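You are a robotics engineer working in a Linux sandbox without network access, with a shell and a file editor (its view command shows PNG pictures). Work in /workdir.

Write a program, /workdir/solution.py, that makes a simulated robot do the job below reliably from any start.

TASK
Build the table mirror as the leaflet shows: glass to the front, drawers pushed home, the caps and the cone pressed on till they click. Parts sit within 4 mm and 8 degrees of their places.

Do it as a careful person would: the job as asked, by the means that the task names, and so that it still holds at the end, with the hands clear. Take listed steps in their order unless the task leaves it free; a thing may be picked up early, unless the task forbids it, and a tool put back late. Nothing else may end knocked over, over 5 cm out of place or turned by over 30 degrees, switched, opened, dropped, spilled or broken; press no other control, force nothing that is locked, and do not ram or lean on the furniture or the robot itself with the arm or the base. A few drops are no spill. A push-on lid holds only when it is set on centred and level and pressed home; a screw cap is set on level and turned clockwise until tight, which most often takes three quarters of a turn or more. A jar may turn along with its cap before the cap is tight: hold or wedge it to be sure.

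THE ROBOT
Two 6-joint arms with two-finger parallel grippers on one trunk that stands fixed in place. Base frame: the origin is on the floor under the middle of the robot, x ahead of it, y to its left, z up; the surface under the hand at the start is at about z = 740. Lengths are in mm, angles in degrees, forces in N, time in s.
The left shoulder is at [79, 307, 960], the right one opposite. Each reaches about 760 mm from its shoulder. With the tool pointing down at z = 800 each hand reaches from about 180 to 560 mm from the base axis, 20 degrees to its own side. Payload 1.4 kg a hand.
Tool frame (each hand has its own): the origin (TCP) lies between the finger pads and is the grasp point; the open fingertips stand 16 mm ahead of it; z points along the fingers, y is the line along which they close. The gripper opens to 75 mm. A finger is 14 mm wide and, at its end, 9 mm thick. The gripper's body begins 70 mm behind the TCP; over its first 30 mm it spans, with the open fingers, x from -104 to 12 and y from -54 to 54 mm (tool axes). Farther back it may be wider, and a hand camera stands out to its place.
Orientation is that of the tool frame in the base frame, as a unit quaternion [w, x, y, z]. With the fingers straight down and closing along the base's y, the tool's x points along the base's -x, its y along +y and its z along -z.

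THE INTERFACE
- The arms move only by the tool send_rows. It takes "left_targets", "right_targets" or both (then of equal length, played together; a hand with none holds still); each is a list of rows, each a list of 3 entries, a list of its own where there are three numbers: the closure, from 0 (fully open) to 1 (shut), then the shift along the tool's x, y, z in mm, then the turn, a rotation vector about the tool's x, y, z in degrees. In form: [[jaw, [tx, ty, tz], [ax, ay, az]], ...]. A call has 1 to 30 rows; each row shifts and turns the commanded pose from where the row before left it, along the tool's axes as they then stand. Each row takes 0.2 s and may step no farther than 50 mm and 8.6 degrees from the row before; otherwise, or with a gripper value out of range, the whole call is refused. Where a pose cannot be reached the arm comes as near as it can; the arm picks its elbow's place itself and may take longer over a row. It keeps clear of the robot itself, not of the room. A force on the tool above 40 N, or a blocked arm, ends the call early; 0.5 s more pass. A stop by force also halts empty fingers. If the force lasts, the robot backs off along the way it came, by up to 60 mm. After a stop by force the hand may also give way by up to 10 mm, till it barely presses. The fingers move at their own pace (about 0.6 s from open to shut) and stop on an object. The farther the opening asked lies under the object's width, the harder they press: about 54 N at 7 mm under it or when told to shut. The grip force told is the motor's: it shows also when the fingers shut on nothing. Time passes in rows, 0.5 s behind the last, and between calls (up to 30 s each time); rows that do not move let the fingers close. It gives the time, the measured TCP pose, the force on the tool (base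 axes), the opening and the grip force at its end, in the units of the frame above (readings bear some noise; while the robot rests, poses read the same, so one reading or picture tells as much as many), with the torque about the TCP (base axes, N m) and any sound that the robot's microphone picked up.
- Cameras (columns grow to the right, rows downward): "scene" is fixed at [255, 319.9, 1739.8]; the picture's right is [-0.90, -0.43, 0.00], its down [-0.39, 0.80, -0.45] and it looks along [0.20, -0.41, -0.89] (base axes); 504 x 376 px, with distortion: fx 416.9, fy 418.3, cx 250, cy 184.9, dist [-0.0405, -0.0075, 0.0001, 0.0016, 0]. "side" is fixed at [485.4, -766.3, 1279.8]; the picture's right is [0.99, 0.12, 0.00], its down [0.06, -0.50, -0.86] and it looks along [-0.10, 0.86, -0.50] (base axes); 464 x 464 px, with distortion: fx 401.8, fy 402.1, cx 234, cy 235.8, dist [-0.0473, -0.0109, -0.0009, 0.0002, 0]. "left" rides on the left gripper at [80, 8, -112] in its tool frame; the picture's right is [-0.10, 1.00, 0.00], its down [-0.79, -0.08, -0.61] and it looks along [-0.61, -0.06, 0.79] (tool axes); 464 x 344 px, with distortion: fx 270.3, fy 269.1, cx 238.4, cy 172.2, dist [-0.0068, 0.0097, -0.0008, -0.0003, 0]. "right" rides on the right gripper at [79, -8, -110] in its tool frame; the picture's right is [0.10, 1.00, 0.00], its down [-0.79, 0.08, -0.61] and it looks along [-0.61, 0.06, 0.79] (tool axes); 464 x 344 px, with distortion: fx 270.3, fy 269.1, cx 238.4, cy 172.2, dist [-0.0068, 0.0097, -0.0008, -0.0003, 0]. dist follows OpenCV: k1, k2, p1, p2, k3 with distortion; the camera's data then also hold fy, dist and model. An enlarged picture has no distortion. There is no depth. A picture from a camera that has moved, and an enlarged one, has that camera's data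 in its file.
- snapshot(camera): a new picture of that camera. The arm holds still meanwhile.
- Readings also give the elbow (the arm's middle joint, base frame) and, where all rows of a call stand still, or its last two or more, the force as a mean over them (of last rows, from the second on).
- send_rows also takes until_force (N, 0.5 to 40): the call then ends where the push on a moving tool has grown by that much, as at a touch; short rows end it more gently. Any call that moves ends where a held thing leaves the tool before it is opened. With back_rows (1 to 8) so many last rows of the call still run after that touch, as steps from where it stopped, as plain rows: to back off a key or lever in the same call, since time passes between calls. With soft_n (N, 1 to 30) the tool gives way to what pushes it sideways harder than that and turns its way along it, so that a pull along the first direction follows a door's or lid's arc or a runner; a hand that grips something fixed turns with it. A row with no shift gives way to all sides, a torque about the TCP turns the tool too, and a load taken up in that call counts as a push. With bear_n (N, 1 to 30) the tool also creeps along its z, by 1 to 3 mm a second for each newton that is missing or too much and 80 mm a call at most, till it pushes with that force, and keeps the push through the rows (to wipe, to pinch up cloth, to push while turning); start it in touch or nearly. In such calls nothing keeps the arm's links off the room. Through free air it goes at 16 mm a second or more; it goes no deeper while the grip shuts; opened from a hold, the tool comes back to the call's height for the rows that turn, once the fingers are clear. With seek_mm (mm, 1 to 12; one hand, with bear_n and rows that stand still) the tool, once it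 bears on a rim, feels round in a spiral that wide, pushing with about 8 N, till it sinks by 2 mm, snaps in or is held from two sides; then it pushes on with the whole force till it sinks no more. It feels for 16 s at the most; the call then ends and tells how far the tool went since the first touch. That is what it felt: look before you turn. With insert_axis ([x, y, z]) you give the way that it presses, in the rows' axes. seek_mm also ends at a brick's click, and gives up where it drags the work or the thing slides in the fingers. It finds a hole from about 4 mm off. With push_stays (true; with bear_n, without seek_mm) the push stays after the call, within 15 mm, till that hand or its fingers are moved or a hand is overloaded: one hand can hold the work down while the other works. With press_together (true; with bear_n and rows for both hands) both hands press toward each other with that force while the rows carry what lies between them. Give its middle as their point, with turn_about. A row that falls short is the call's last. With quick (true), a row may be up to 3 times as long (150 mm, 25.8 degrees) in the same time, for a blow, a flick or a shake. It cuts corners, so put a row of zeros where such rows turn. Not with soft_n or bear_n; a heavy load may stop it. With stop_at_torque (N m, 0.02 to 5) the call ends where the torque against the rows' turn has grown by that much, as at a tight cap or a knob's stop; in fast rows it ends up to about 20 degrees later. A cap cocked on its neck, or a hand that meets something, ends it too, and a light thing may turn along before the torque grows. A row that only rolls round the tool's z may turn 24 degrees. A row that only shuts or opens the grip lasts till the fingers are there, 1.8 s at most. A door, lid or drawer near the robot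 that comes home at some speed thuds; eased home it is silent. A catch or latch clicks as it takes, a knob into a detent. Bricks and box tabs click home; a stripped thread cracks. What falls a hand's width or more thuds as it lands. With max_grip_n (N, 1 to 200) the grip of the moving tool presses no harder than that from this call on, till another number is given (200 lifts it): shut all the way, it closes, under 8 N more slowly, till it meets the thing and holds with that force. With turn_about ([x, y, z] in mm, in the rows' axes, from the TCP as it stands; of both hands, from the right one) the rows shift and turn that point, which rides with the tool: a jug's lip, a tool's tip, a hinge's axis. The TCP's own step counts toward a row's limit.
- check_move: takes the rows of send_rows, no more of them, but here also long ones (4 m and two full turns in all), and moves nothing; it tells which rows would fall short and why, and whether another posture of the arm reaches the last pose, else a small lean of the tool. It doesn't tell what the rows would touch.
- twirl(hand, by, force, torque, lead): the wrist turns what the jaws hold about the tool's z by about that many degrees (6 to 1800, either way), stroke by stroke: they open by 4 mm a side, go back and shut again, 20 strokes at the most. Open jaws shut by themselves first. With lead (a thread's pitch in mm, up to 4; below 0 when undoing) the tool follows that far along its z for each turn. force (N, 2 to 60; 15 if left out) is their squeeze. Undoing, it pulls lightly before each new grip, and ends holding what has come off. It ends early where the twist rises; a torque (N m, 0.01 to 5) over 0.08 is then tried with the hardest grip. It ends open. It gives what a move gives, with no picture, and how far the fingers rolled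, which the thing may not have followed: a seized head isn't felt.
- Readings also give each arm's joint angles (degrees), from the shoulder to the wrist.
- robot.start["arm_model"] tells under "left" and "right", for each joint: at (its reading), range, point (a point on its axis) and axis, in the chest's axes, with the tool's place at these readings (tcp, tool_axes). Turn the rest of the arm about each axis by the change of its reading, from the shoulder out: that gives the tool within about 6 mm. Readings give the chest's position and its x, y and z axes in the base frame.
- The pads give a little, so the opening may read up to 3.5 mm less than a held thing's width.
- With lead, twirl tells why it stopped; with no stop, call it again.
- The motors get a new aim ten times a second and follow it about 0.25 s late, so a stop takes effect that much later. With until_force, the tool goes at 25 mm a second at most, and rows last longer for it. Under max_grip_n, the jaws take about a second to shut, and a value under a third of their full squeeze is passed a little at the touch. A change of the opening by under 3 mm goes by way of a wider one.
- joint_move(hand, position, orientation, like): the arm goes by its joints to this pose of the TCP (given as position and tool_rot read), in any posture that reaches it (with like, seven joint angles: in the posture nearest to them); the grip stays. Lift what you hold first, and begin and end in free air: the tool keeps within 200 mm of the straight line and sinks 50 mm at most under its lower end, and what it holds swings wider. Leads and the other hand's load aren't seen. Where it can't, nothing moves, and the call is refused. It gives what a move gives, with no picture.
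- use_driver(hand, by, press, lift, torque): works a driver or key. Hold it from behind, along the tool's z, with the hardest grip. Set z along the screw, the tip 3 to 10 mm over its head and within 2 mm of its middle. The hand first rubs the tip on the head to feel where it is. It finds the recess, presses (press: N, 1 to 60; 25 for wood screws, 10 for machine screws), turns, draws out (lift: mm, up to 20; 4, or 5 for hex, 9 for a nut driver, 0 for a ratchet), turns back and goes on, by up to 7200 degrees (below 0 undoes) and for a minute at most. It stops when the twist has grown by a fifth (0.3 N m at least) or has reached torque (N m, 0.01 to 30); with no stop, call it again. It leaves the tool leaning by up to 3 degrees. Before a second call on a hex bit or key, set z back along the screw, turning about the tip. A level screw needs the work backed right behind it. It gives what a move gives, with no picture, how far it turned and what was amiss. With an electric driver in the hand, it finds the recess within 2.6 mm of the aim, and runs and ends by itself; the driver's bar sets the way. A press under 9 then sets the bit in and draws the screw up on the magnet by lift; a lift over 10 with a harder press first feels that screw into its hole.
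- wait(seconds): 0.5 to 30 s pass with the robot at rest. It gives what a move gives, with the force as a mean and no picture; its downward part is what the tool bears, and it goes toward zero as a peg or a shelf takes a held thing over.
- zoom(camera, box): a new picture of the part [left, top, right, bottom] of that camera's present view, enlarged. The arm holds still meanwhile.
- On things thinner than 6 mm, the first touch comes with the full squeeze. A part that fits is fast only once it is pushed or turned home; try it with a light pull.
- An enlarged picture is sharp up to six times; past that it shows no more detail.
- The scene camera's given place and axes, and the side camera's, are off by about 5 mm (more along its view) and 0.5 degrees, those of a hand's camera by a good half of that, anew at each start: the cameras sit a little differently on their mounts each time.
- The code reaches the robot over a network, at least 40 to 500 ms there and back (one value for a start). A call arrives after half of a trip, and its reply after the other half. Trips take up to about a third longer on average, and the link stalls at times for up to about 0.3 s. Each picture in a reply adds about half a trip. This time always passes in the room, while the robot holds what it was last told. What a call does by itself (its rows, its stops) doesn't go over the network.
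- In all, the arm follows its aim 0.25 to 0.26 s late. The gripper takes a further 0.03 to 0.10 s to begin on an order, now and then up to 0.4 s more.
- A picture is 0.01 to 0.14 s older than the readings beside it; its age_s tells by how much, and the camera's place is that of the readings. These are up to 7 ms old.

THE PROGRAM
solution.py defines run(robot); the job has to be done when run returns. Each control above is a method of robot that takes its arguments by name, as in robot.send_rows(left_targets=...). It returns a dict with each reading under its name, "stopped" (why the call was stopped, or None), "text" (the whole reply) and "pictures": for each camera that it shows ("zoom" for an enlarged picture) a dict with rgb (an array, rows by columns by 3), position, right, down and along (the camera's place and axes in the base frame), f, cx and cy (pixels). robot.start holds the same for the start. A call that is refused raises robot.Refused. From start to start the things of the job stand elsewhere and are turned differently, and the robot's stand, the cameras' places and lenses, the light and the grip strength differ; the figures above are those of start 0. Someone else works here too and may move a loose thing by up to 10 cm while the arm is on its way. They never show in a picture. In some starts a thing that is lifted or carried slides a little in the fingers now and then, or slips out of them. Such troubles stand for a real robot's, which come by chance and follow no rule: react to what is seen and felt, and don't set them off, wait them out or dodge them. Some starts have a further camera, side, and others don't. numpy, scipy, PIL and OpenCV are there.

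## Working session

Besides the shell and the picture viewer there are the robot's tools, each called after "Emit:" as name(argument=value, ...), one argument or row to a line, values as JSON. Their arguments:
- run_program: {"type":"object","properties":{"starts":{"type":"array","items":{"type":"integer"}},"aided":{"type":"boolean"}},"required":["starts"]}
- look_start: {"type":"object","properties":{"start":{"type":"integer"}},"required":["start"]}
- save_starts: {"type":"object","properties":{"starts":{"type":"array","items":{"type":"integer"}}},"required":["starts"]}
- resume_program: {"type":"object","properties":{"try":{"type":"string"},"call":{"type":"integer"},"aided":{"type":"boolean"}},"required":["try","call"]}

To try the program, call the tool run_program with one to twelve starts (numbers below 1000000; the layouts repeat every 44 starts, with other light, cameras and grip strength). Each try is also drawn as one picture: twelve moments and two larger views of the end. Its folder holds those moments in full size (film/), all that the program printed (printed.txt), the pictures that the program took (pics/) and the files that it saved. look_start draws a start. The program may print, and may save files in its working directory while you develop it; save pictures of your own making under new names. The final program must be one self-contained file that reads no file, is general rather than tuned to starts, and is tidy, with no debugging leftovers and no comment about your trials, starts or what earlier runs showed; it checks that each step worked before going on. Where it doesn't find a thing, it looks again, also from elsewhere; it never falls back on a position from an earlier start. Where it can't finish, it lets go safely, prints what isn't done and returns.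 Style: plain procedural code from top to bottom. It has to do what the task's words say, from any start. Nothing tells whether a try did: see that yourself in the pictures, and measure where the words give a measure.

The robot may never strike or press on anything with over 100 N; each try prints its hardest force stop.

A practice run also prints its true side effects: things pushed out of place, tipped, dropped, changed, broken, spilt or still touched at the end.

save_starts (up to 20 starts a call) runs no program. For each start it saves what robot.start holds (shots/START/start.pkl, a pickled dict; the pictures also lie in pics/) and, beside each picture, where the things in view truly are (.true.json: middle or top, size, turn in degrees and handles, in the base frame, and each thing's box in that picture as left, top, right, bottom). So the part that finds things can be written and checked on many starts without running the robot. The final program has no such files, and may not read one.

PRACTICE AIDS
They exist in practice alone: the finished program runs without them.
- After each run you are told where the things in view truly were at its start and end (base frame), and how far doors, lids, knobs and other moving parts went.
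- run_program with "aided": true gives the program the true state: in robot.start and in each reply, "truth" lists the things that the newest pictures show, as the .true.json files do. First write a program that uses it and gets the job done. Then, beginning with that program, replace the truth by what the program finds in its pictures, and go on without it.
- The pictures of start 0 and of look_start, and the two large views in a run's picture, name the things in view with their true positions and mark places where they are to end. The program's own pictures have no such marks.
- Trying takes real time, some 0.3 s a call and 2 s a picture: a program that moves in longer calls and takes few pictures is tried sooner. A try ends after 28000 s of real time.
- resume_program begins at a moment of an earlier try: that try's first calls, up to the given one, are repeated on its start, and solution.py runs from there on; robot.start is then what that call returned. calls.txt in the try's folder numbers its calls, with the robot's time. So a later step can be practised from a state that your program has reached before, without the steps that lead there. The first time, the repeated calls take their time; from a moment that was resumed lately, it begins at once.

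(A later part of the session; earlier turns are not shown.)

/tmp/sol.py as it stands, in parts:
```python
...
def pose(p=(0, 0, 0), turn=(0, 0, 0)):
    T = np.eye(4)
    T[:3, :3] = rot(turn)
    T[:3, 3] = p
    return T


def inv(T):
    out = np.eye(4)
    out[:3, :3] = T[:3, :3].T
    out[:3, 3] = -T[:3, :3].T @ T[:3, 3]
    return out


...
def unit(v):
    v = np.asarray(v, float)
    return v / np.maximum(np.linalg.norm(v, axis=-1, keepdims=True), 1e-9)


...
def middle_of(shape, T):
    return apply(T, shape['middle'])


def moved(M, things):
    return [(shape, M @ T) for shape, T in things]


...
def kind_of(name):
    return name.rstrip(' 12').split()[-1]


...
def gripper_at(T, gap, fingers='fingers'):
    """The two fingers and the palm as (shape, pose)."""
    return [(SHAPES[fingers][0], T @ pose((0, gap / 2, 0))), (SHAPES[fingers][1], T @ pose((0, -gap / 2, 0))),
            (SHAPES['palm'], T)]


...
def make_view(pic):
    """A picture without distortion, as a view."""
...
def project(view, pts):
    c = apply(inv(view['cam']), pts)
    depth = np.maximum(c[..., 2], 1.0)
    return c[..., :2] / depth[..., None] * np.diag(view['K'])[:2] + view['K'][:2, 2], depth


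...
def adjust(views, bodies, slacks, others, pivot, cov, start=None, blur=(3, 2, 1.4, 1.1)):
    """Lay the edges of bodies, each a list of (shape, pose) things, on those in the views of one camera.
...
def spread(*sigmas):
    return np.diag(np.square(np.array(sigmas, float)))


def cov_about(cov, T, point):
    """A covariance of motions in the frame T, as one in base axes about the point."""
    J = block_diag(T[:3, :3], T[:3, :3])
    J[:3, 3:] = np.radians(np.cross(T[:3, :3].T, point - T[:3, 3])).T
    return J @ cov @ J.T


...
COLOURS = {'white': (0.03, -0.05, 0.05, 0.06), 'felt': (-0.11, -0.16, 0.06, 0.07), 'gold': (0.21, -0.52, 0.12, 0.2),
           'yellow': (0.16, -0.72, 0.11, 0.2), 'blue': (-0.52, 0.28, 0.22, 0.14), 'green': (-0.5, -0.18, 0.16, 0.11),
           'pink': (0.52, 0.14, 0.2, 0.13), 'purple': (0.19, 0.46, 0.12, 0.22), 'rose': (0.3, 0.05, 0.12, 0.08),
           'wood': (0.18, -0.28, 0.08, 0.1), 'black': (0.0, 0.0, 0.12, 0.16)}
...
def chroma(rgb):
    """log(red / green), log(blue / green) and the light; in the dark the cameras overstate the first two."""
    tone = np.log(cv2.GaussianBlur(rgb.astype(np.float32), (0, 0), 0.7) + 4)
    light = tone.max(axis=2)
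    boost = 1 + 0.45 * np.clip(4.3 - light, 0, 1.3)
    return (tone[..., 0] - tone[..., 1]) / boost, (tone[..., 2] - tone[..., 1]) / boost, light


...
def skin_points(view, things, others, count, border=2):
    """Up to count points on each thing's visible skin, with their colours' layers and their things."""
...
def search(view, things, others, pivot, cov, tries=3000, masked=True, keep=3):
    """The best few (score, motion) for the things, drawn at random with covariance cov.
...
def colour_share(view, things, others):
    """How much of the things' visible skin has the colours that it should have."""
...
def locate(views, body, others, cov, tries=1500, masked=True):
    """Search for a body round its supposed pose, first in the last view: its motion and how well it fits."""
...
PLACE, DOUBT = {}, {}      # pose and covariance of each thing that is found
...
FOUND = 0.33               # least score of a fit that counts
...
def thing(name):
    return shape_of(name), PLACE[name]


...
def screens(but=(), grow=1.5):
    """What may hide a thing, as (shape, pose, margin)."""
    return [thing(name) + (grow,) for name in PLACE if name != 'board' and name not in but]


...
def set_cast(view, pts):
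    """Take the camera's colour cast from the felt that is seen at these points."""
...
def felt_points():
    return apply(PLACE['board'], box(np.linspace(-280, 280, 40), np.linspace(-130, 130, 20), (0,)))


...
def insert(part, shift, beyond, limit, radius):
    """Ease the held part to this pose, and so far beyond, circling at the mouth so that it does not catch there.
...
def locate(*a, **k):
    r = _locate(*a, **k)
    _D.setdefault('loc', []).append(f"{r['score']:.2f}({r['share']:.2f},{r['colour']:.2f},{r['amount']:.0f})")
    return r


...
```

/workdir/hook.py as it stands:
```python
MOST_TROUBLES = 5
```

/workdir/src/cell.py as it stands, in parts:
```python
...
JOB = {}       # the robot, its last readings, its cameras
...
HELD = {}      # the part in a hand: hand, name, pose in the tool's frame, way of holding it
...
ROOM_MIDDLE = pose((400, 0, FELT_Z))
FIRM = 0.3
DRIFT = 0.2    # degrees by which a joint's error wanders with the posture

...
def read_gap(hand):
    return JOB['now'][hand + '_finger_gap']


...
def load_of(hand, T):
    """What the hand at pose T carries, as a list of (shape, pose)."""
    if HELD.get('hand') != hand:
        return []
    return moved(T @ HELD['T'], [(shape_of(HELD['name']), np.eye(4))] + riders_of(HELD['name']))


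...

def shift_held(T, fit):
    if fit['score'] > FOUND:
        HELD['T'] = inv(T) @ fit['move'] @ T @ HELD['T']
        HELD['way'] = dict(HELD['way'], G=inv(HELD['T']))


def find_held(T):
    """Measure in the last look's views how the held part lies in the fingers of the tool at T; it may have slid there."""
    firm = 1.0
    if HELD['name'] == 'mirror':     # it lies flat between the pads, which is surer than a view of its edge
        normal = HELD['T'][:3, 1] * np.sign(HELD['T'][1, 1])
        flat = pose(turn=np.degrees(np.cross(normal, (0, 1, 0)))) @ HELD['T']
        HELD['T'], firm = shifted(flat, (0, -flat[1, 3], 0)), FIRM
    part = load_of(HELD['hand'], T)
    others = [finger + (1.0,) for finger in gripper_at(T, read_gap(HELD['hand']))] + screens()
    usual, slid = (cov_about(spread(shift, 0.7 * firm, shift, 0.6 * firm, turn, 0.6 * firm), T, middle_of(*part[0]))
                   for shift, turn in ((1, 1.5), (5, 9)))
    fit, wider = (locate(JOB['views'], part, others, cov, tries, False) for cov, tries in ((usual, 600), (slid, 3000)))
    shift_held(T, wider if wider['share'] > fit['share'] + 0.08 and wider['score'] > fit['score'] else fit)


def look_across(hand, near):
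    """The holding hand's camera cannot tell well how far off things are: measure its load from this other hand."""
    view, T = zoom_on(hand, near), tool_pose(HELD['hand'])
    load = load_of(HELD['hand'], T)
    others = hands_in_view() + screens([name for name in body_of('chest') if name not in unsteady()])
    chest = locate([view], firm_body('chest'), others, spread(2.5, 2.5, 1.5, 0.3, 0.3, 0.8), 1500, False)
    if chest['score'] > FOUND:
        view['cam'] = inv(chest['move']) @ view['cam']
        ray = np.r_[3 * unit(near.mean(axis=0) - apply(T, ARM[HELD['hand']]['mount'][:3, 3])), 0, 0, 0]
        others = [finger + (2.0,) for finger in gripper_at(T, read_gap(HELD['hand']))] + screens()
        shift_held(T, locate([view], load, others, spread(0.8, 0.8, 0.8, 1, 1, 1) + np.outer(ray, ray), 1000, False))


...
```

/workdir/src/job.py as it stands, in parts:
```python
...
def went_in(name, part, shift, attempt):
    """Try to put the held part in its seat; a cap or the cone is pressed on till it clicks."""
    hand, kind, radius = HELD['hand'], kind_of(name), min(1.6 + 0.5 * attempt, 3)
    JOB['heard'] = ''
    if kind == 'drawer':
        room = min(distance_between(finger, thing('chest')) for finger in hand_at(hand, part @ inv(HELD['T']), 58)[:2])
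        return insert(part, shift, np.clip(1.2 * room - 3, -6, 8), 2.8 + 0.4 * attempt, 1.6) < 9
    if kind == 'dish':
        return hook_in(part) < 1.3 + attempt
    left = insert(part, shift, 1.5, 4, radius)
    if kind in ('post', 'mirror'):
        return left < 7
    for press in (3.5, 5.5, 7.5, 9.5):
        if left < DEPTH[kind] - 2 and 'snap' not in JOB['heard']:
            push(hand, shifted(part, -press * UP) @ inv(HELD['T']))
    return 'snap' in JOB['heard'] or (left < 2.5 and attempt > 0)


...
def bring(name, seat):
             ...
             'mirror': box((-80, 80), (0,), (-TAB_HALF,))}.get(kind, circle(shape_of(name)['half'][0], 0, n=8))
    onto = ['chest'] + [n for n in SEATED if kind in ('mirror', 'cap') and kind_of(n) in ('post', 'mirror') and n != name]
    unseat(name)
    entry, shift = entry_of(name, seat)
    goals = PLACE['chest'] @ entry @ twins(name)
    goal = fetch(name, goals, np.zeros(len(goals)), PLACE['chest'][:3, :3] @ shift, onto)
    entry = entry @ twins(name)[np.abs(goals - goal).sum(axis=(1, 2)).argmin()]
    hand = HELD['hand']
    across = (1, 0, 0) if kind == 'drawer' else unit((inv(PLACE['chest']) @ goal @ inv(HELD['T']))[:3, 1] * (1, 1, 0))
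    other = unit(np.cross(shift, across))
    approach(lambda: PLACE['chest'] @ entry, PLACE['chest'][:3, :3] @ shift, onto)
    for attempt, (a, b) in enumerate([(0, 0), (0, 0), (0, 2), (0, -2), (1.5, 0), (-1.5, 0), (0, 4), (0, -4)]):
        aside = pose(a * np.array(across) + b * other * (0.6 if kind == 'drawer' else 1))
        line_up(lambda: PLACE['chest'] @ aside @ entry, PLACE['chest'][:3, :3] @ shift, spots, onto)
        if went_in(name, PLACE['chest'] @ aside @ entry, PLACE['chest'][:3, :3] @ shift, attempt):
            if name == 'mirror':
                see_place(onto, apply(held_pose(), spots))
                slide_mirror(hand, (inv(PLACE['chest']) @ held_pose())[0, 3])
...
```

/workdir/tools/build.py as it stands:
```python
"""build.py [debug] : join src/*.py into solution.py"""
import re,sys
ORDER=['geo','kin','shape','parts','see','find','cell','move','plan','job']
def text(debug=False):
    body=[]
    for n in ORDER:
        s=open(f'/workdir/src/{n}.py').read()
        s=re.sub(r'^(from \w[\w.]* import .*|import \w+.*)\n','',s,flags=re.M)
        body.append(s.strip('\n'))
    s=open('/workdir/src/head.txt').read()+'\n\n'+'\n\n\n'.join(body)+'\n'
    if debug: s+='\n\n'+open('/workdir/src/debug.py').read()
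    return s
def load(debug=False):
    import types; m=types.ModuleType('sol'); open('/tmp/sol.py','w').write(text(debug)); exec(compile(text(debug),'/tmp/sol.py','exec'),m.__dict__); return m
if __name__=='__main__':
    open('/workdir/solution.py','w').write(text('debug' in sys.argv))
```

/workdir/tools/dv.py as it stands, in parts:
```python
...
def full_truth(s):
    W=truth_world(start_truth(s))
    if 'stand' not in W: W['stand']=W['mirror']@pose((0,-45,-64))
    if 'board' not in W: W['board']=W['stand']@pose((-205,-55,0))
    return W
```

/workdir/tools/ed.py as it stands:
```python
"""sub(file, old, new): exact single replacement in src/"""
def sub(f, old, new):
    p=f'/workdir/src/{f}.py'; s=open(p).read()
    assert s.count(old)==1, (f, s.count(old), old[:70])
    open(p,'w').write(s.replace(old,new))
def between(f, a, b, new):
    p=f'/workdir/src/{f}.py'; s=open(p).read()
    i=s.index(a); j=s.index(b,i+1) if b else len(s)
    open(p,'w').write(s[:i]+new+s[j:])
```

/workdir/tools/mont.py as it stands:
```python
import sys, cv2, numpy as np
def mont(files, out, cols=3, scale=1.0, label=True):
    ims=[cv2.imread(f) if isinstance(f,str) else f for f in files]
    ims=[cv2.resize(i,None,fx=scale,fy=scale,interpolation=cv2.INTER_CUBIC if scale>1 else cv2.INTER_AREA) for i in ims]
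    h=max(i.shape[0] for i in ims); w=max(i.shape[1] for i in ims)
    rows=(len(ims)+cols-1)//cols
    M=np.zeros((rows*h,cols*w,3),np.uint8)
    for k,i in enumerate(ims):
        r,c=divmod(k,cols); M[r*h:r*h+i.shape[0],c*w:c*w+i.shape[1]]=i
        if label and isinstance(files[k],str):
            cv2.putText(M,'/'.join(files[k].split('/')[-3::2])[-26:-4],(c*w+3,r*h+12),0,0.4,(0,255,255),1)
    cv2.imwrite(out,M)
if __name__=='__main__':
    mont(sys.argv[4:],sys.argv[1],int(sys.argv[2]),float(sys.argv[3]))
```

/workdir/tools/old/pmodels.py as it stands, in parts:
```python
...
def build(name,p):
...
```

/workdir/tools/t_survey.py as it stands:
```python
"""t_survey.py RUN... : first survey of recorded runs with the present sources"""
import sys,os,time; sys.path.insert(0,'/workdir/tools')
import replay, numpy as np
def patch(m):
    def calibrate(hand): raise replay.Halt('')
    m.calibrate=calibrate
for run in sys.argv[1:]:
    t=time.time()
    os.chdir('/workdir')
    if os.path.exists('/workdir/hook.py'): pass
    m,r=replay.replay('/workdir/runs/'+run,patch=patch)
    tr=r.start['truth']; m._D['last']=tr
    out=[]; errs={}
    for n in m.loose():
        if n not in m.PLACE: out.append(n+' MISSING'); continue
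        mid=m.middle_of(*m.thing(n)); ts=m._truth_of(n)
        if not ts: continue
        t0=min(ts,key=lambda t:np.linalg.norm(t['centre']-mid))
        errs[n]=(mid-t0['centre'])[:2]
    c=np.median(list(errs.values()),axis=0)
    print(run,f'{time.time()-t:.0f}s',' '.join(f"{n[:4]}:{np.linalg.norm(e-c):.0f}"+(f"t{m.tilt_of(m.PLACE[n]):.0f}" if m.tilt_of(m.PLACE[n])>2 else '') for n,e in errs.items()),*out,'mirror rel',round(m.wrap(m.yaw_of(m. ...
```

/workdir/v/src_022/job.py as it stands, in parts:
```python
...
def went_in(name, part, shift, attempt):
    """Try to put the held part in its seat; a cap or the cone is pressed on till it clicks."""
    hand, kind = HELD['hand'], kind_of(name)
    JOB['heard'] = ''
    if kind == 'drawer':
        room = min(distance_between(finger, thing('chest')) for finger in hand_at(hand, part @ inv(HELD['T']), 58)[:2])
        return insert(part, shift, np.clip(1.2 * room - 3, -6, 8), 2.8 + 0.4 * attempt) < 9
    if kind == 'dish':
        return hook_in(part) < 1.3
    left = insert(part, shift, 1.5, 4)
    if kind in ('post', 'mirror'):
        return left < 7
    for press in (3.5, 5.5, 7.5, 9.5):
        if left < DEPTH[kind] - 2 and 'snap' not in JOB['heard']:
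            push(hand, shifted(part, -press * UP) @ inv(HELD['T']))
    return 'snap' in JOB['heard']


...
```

```bash
cd /workdir && python3 - <<'E'
import sys; sys.path.insert(0,'tools')
from ed import *
between('cell','def shift_held','def look_across','''def shift_held(T, fit):
    """Take in a fit of the held part; the mirror lies flat between the pads, which is surer than a view of its edge."""
    if fit['score'] > FOUND:
        at = inv(T) @ fit['move'] @ T @ HELD['T']
        if HELD['name'] == 'mirror':
            at = pose(turn=np.degrees(np.cross(at[:3, 1], (0, np.sign(at[1, 1]), 0)))) @ at
            at[1, 3] = 0
        HELD.update(T=at, way=dict(HELD['way'], G=inv(at)))


def find_held(T):
    """Measure in the last look's views how the held part lies in the fingers of the tool at T; it may have slid there."""
    part = load_of(HELD['hand'], T)
    others = [finger + (1.0,) for finger in gripper_at(T, read_gap(HELD['hand']))] + screens()
    middle = middle_of(*part[0])
    usual, slid = (cov_about(c, T, middle) for c in (spread(1, 0.7, 1, 0.6, 1.5, 0.6), spread(5, 0.7, 5, 0.6, 9, 0.6)))
    fit, wider = (locate(JOB['views'], part, others, cov, tries, False) for cov, tries in ((usual, 600), (slid, 3000)))
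    shift_held(T, wider if wider['share'] > fit['share'] + 0.08 and wider['score'] > fit['score'] else fit)


''')
sub('cell',"FIRM = 0.3\n","")
sub('job',"""    hand, kind, radius = HELD['hand'], kind_of(name), min(1.6 + 0.5 * attempt, 3)
""","""    hand, kind = HELD['hand'], kind_of(name)
""")
sub('job',"""    left = insert(part, shift, 1.5, 4, radius)
""","""    left = insert(part, shift, 1.5, 4, min(1.6 + 0.5 * attempt, 3) if kind != 'mirror' else 0.4)
""")
sub('job',"""    across = (1, 0, 0) if kind == 'drawer' else unit((inv(PLACE['chest']) @ goal @ inv(HELD['T']))[:3, 1] * (1, 1, 0))
""","""    closing = unit((inv(PLACE['chest']) @ goal @ inv(HELD['T']))[:3, 1] * (1, 1, 0))
    across = {'drawer': (1, 0, 0), 'mirror': (-1, 0, 0)}.get(kind, closing)
""")
E
export OMP_NUM_THREADS=1; V="['FIRM=1']"; (timeout 550 python3 tools/t_mirror.py "$V" 027_start{19,46,54,55,58,62} > /tmp/o1.txt 2>&1 &  timeout 550 python3 tools/t_survey.py 027_start{61,60,19,55} 026_start{16,14} > /tmp/o2.txt 2>&1; wait); cat /tmp/o1.txt; tail -8 /tmp/o2.txt
```

```text
027_start19  |  0.5  0.4   0.5  0.4 0.86
027_start46  |  0.2  0.1   0.2  0.1 0.87
027_start54  | -0.0  0.9  -0.0  0.9 0.83
027_start55  |  0.4 -0.0   0.4 -0.0 0.86
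027_start58  | -0.7  0.1  -0.7  0.1 0.88
027_start62  |  0.3 -0.1   0.3 -0.1 0.76
mean [0.1, 0.23, 0.1, 0.23, 0.84]
sd [0.41, 0.34, 0.41, 0.34, 0.04]

027_start19 5s ches:1 gree:2 pink:2 purp:1 stan:1 mirr:1 post:1 post:0t4 cone:1 cap :0 cap :1 dish MISSING mirror rel 0

027_start55 5s ches:2 gree:1 pink:1 purp:1 stan:1 mirr:1 post:1 post:0 dish:0 cone:0 cap :1 cap :0 mirror rel 0

026_start16 5s ches:1 gree:0 pink:0 purp:1 stan:1 mirr:1 post:1 post:1 dish:3t10 cone:1 cap :0 cap :1 mirror rel 0

026_start14 5s ches:1 gree:4 pink:2t4 purp:1 stan:2 mirr:3 post:1 post:0 dish:2t22 cone:0 cap :0 cap :0 mirror rel 0
```

```bash
cd /workdir && cat /tmp/o2.txt | cut -c1-250; cat tools/replay.py; grep -n "dish" runs/027_start19/debug.txt | head -8 | cut -c1-260
```

```text
numpy/_core/fromnumeric.py:3860: RuntimeWarning: Mean of empty slice.
  return _methods._mean(a, axis=axis, dtype=dtype,
numpy/_core/_methods.py:144: RuntimeWarning: invalid value encountered in scalar divide
  ret = ret.dtype.type(ret / rcount)
diverged at 8: snapshot ['camera'] vs zoom ['camera', 'box']
027_start61 2s  chest MISSING green drawer MISSING pink drawer MISSING purple drawer MISSING stand MISSING mirror MISSING post 1 MISSING post 2 MISSING dish MISSING cone MISSING cap 1 MISSING cap 2 MISSING mirror rel None

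027_start60 5s ches:4 gree:9 pink:7 purp:3 stan:2t2 mirr:3 post:1 post:2t3 dish:3 cone:2 cap :2 cap :1 mirror rel 0

027_start19 5s ches:1 gree:2 pink:2 purp:1 stan:1 mirr:1 post:1 post:0t4 cone:1 cap :0 cap :1 dish MISSING mirror rel 0

027_start55 5s ches:2 gree:1 pink:1 purp:1 stan:1 mirr:1 post:1 post:0 dish:0 cone:0 cap :1 cap :0 mirror rel 0

026_start16 5s ches:1 gree:0 pink:0 purp:1 stan:1 mirr:1 post:1 post:1 dish:3t10 cone:1 cap :0 cap :1 mirror rel 0

026_start14 5s ches:1 gree:4 pink:2t4 purp:1 stan:2 mirr:3 post:1 post:0 dish:2t22 cone:0 cap :0 cap :0 mirror rel 0
"""replay.py RUN_DIR : run the present sources on the recorded replies (output in /tmp/replay); import and use replay(dir, stop=N) to halt at call N"""
import sys,os,pickle,cv2; sys.path.insert(0,'/workdir/tools')
import build
class Halt(BaseException): pass
class Fake:
    class Refused(Exception): pass
    def __init__(s,d,stop): s.f=open(d+'/replies.pkl','rb'); s.start=pickle.load(s.f); s.n=0; s.stop=stop
    def __getattr__(s,name):
        def f(**kw):
            if s.n>=s.stop: raise Halt('stop')
            try: c,k,r=pickle.load(s.f)
            except EOFError: raise Halt('end of record')
            s.n+=1
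            if c!=name or set(k)!=set(kw): raise Halt(f'diverged at {s.n}: {c} {list(k)} vs {name} {list(kw)}')
            for p in r['pictures'].values(): p['rgb']=cv2.imdecode(p['rgb'],1)
            return r
        return f
def replay(d,stop=10**9,old=False,patch=None):
    d=os.path.abspath(d); os.environ['REPLAY']='1'; os.makedirs('/tmp/replay',exist_ok=True)
    if old:
        import types; m=types.ModuleType('sol'); exec(compile(open(d+'/solution.py').read(),d+'/solution.py','exec'),m.__dict__)
    else: m=build.load(True)
    os.chdir('/tmp/replay'); r=Fake(d,stop)
    if patch: patch(m)
    try: m.run(r)
    except Halt as e: print(e)
    return m,r
if __name__=='__main__': replay(sys.argv[1])
15:[11] SEEK dish 1 0.31(0.92,0.05,41) 0.13(0.24,0.35,42) 0.12(0.40,0.00,36) 0.09(0.14,0.48,33) 0.12(0.34,0.07,45) NONE
19:[11] STOCK missing ['dish'] chest est [358.    5.6 785. ] y39.0 t0.0 true [345.0, 7.0, 785.0] y39.0 t0
20:[14] SEEK dish 1 0.42(0.97,0.19,17) 0.22(0.66,0.04,36) 0.06(0.16,0.11,22) 0.04(0.11,0.13,36) NONE
21:[14] STOCK missing ['dish'] chest est [358.    5.6 785. ] y39.0 t0.0 true [345.0, 7.0, 785.0] y39.0 t0
402:[278] SEEK dish 1 0.31(0.95,0.04,42) 0.21(0.62,0.06,24) 0.22(0.66,0.05,24) 0.23(0.57,0.15,24) 0.26(0.64,0.15,24) 0.21(0.64,0.05,24) 0.19(0.58,0.05,24) 0.13(0.43,0.00,34) 0.17(0.30,0.35,34) 0.29(0.45,0.47,21) 0.23(0.46,0.30,23) 0.10(0.19,0.29,21) 0.30(0.50,
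404:[278] STOCK missing ['dish'] chest est [472.5  28.6 785. ] y-90.1 t0.0 true [459.0, 31.0, 785.0] y-90.0 t0
405:[281] SEEK dish 1 0.09(0.28,0.03,34) 0.16(0.39,0.16,23) 0.12(0.29,0.17,23) 0.15(0.39,0.13,30) 0.06(0.20,0.03,24) 0.11(0.26,0.16,38) 0.09(0.23,0.15,39) 0.12(0.32,0.10,42) 0.10(0.25,0.11,34) 0.12(0.36,0.07,44) 0.08(0.24,0.06,27) 0.09(0.27,0.05,38) 0.10(0.25,
406:[281] STOCK missing ['dish'] chest est [472.5  28.6 785. ] y-90.1 t0.0 true [459.0, 31.0, 785.0] y-90.0 t0
```

```bash
cd /workdir && ls runs/027_start19/dbg | head -5; python3 - <<'E'
import cv2
a=cv2.imread('/workdir/runs/027_start19/dbg/0011s.jpg'); b=cv2.imread('/workdir/runs/027_start19/dbg/0014s.jpg'); print(a.shape,b.shape)
import sys; sys.path.insert(0,'/workdir/tools')
from mont import mont
mont([a,b],'/workdir/v/a.png',2,1.3)
E
```

```text
0011s.jpg
0014s.jpg
0018.jpg
0022.jpg
0024.jpg
(397, 594, 3) (291, 606, 3)
```

View /workdir/v/a.png

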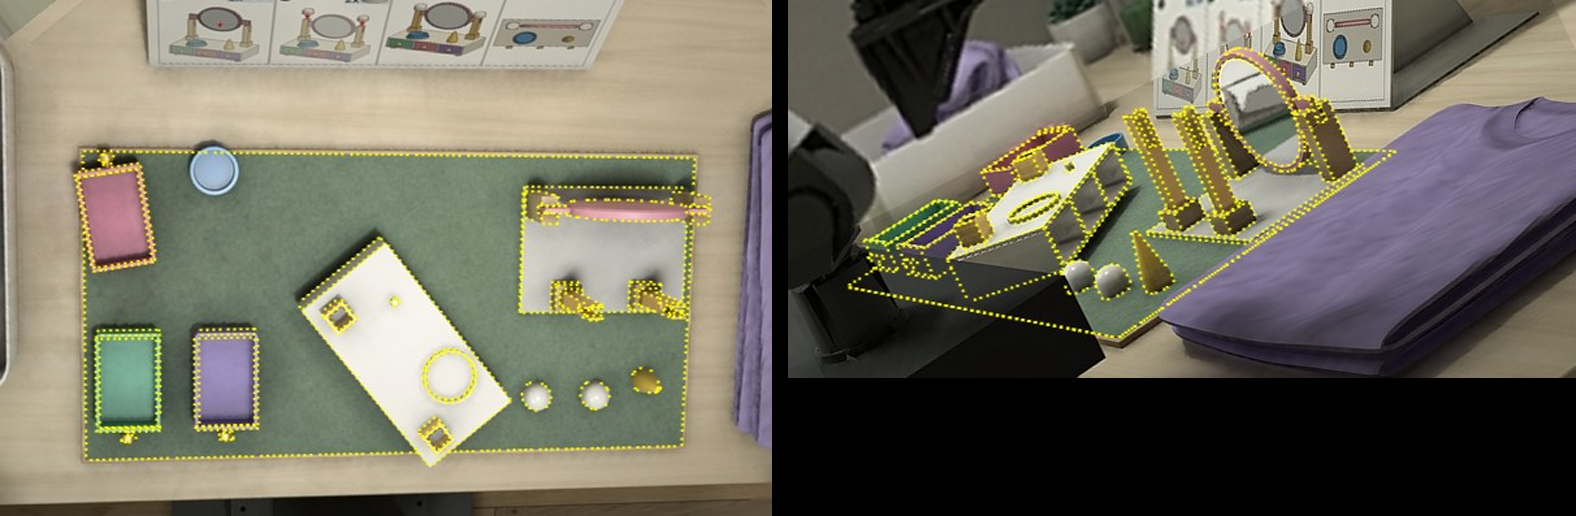

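```bash
cd /workdir && sed -n 1,60p tools/dv.py
```

```text
import sys,pickle,json,glob,time; sys.path.insert(0,'/workdir/src'); sys.path.insert(0,'/workdir/tools')
from see import *
from kin import *
from parts import *
from mont import mont
np.set_printoptions(precision=2,suppress=True,linewidth=200)
def draw(view,things,others=(),scale=1.5,col=(0,255,255),im=None,text=None):
    if im is None: im=cv2.resize(view['rgb'][...,::-1],None,fx=scale,fy=scale,interpolation=cv2.INTER_CUBIC).copy()
    if things:
        pts,way,w,o=outline(view,things,others,spacing=4)
        for p in project(view,pts)[0]:
            q=(p+0.5)*scale-0.5
            cv2.circle(im,(int(q[0]*16),int(q[1]*16)),10,col,-1,cv2.LINE_AA,4)
    if text: cv2.putText(im,text,(3,14),0,0.45,(255,255,255),1)
    return im
def truth_world(things):
    W={};n={'post':0,'cap':0}
    for t in things:
        nm=t['name']; c=np.array(t['centre'])
        if 'yaw' not in t: continue
        T=pose(c,(0,0,t['yaw']))
        if 'chest' in nm: W['chest']=T@pose((0,0,-37))
        elif 'drawer' in nm: W[nm.split()[0]+' drawer']=T@pose((0,-37.5,-17))
        elif 'cap' in nm: n['cap']+=1; W[f"cap {n['cap']}"]=T@pose((0,0,-11))
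        elif 'post' in nm: n['post']+=1; W[f"post {n['post']}"]=T@pose((0,0,-53.5))
        elif 'round' in nm: W['mirror']=T
        elif 'dish' in nm: W['dish']=T@pose((0,0,-8))
        elif 'cone' in nm: W['cone']=T@pose((0,0,-25))
        elif 'stand' in nm: W['stand']=T@pose((0,0,-33))
        elif 'board' in nm: W['board']=T@pose((0,0,4))
    return W
def start_truth(s):
    T={}
    for f in glob.glob(f'/workdir/shots/{s}/pics/*.true.json'):
        for t in json.load(open(f))['things']: T[(t['name'],tuple(t['centre']))]=t
    return list(T.values())
def full_truth(s):
    W=truth_world(start_truth(s))
    if 'stand' not in W: W['stand']=W['mirror']@pose((0,-45,-64))
    if 'board' not in W: W['board']=W['stand']@pose((-205,-55,0))
    return W
```

```bash
cd /workdir && cat > /tmp/col.py <<'E'
import sys; sys.path.insert(0,'/workdir/tools')
from dv import *
import build; m=build.load()
res={}
for s in list(range(20))+list(range(44,64))+list(range(88,108))+list(range(132,152)):
    S=pickle.load(open(f'/workdir/shots/{s}/start.pkl','rb')); W=full_truth(s)
    v=m.make_view(S['pictures']['scene']); m.PLACE.clear(); m.PLACE.update(W)
    m.set_cast(v,m.felt_points())
    st=m.search(v,[m.thing(n) for n in W],[],v['cam'][:3,3],m.spread(6,6,9,.5,.5,.5),keep=1)
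    v['cam']=m.inv(st[0][1])@v['cam']
    a,b,l=m.chroma(v['rgb'])
    for n in W:
        if n in('board','stand'): continue
        th=[m.thing(n)]
        f=m.adjust([v],[th],[m.spread(1.5,1.5,1,.5,.5,.5)],m.screens([n]),W[n][:3,3],m.EXACT)
        if f['share'][0]<0.55: continue
        th=m.moved(f['moves'][1],th)
        pts,lay,_=m.skin_points(v,th,m.screens([n]),150)
        k=lay==np.bincount(lay).argmax()
        u,w=np.round(m.project(v,pts[k])[0]).astype(int).T
        res.setdefault(n.rstrip(' 12'),[]).append((s,np.median(a[w,u])-v['cast'][0],np.median(b[w,u])-v['cast'][1],np.median(l[w,u]),m.colour_share(v,th,m.screens([n]))))
for n,r in res.items():
    r=np.array(r); print(n,len(r),'a',np.percentile(r[:,1],[0,5,50,95,100]),'b',np.percentile(r[:,2],[0,5,50,95,100]),'share',np.percentile(r[:,4],[0,5,50]))
    print('    worst',*r[np.argsort(r[:,4])[:4]])
E
OMP_NUM_THREADS=1 timeout 550 python3 /tmp/col.py
```

```text
chest 56 a [-0.02  0.02  0.03  0.04  0.05] b [-0.09 -0.06 -0.04 -0.03 -0.  ] share [0.38 0.63 0.73]
    worst [61.   -0.02 -0.    5.56  0.38] [15.    0.03 -0.05  5.25  0.62] [14.   -0.01 -0.03  5.54  0.62] [132.     0.03  -0.05   5.44   0.63]
green drawer 60 a [-0.45 -0.45 -0.39 -0.32 -0.32] b [-0.19 -0.19 -0.17 -0.14 -0.13] share [0.45 0.48 0.61]
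    worst [147.    -0.32  -0.13   5.08   0.45] [19.   -0.32 -0.13  5.07  0.46] [61.   -0.32 -0.15  4.98  0.47] [97.   -0.35 -0.15  4.98  0.48]
pink drawer 65 a [0.39 0.39 0.47 0.51 0.53] b [0.11 0.11 0.14 0.15 0.16] share [0.57 0.59 0.71]
    worst [58.    0.48  0.12  4.87  0.57] [6.   0.45 0.11 4.93 0.58] [53.    0.45  0.13  4.99  0.59] [141.     0.45   0.12   5.05   0.59]
purple drawer 58 a [0.09 0.12 0.15 0.17 0.2 ] b [0.2  0.31 0.37 0.42 0.43] share [0.26 0.54 0.66]
    worst [7.   0.09 0.2  3.87 0.26] [48.    0.12  0.33  4.63  0.51] [132.     0.14   0.33   4.66   0.52] [97.    0.14  0.36  4.49  0.54]
post 63 a [0.12 0.15 0.2  0.21 0.23] b [-0.59 -0.55 -0.49 -0.37 -0.28] share [0.55 0.74 0.84]
    worst [ 7.    0.13 -0.28  4.94  0.55] [ 7.    0.12 -0.35  4.98  0.58] [94.    0.18 -0.33  4.88  0.6 ] [49.    0.17 -0.37  5.    0.74]
mirror 68 a [0.21 0.23 0.26 0.3  0.36] b [-0.06 -0.01  0.02  0.04  0.04] share [0.53 0.59 0.72]
    worst [141.     0.23  -0.02   5.08   0.53] [132.     0.35  -0.06   4.94   0.57] [16.    0.26 -0.01  4.35  0.58] [55.    0.22 -0.    5.34  0.58]
dish 73 a [-0.49 -0.48 -0.38 -0.12 -0.07] b [0.04 0.12 0.22 0.26 0.29] share [0.   0.04 0.68]
    worst [147.    -0.07   0.07   5.35   0.  ] [105.    -0.09   0.04   5.46   0.03] [17.   -0.11  0.11  5.21  0.03] [19.   -0.12  0.13  5.35  0.03]
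cap 155 a [-0.03 -0.01  0.01  0.03  0.03] b [-0.09 -0.08 -0.06 -0.04 -0.04] share [0.59 0.65 0.77]
    worst [132.     0.02  -0.07   4.5    0.59] [59.   -0.03 -0.04  5.3   0.61] [10.    0.03 -0.09  4.45  0.62] [98.    0.01 -0.08  4.46  0.63]
cone 72 a [0.08 0.09 0.12 0.14 0.15] b [-0.68 -0.65 -0.6  -0.54 -0.48] share [0.53 0.58 0.7 ]
    worst [45.    0.08 -0.51  4.78  0.53] [48.    0.09 -0.57  4.87  0.55] [136.     0.11  -0.48   4.84   0.55] [15.    0.09 -0.52  4.73  0.57]
```

```bash
cd /workdir && python3 - <<'E'
import sys; sys.path.insert(0,'tools')
from ed import *
between('see',"    a, b, light = view['chroma']\n","    if name == 'black':","""    a, b, light = view['chroma']
    a0, b0, sa, sb = COLOURS[name]

    def likeness(strength):
        da, db = (a - view['cast'][0]) / strength - a0, (b - view['cast'][1]) / strength - b0
        return np.exp(-((da / sa) ** 2 + (db / sb) ** 2) ** 2 / 6)

    like = likeness(1)
    if name == 'blue':     # it pales where it shines
        like = np.maximum(like, likeness(0.32) * (light > 5))
""")
E
OMP_NUM_THREADS=1 timeout 550 python3 /tmp/col.py | grep -A1 dish; OMP_NUM_THREADS=1 timeout 550 python3 tools/t_survey.py 027_start{19,46,54,55,58,62} 026_start{1,3,13,15,17,18} | grep -v '^$'
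```

```text
dish 73 a [-0.49 -0.48 -0.38 -0.12 -0.07] b [0.04 0.11 0.22 0.26 0.29] share [0.3  0.39 0.7 ]
    worst [137.    -0.16   0.11   4.75   0.3 ] [105.    -0.09   0.04   5.46   0.38] [149.    -0.2    0.18   4.98   0.39] [61.   -0.16  0.13  5.01  0.39]
027_start19 5s ches:1 gree:2 pink:2 purp:1 stan:1 mirr:2 post:1 post:0t4 dish:2 cone:1 cap :1 cap :1 mirror rel 0
027_start46 5s ches:2 gree:3 pink:3 purp:11 stan:1 mirr:0 post:1t2 post:0t3 dish:3 cone:0 cap :3 cap :0 mirror rel 0
027_start54 5s ches:1 gree:1t7 pink:2 purp:1 stan:2 mirr:2 post:3t3 post:2 dish:1 cone:1 cap :1 cap :1 mirror rel 0
027_start55 6s ches:2 gree:1 pink:1 purp:1 stan:1 mirr:1 post:1 post:0 dish:0 cone:0 cap :1 cap :0 mirror rel 0
027_start58 6s ches:1 gree:2 pink:3 purp:2 mirr:1 post:1 post:2t2 dish:5t24 cone:2 cap :2 cap :1 mirror rel 0
027_start62 6s ches:0 gree:2 pink:2 purp:2 mirr:1 post:2t2 post:1 dish:1t12 cone:2 cap :1 cap :1 mirror rel 0
026_start1 6s ches:1 gree:2 pink:2 purp:1 stan:1 mirr:1 post:1 post:2t5 dish:0 cone:1 cap :0 cap :1 mirror rel 0
026_start3 6s ches:2t6 gree:2 pink:2 purp:1 stan:2 mirr:1 post:1 post:1 dish:1 cone:2 cap :2 cap :2 mirror rel 0
026_start13 6s ches:0 gree:3 pink:5t8 purp:3 stan:0 mirr:1 post:1t4 post:0t3 dish:4t3 cone:1 cap :1 cap :2 mirror rel 0
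026_start15 6s ches:1 gree:1 pink:1 purp:0 stan:1 mirr:1 post:2t2 post:1t6 dish:2 cone:1 cap :0 cap :1 mirror rel 0
026_start17 5s ches:2 gree:2t2 pink:1 purp:2 stan:2 mirr:1 post:1 post:1 dish:2 cone:2 cap :1 cap :1 mirror rel 0
026_start18 6s ches:1 gree:3 pink:2 purp:1 stan:2 mirr:2 post:1 post:0 dish:1 cone:0 cap :1 cap :1 mirror rel 0
```

```bash
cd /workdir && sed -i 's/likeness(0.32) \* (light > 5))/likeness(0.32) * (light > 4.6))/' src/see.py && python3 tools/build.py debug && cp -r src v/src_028
```

```text
(no output)
```

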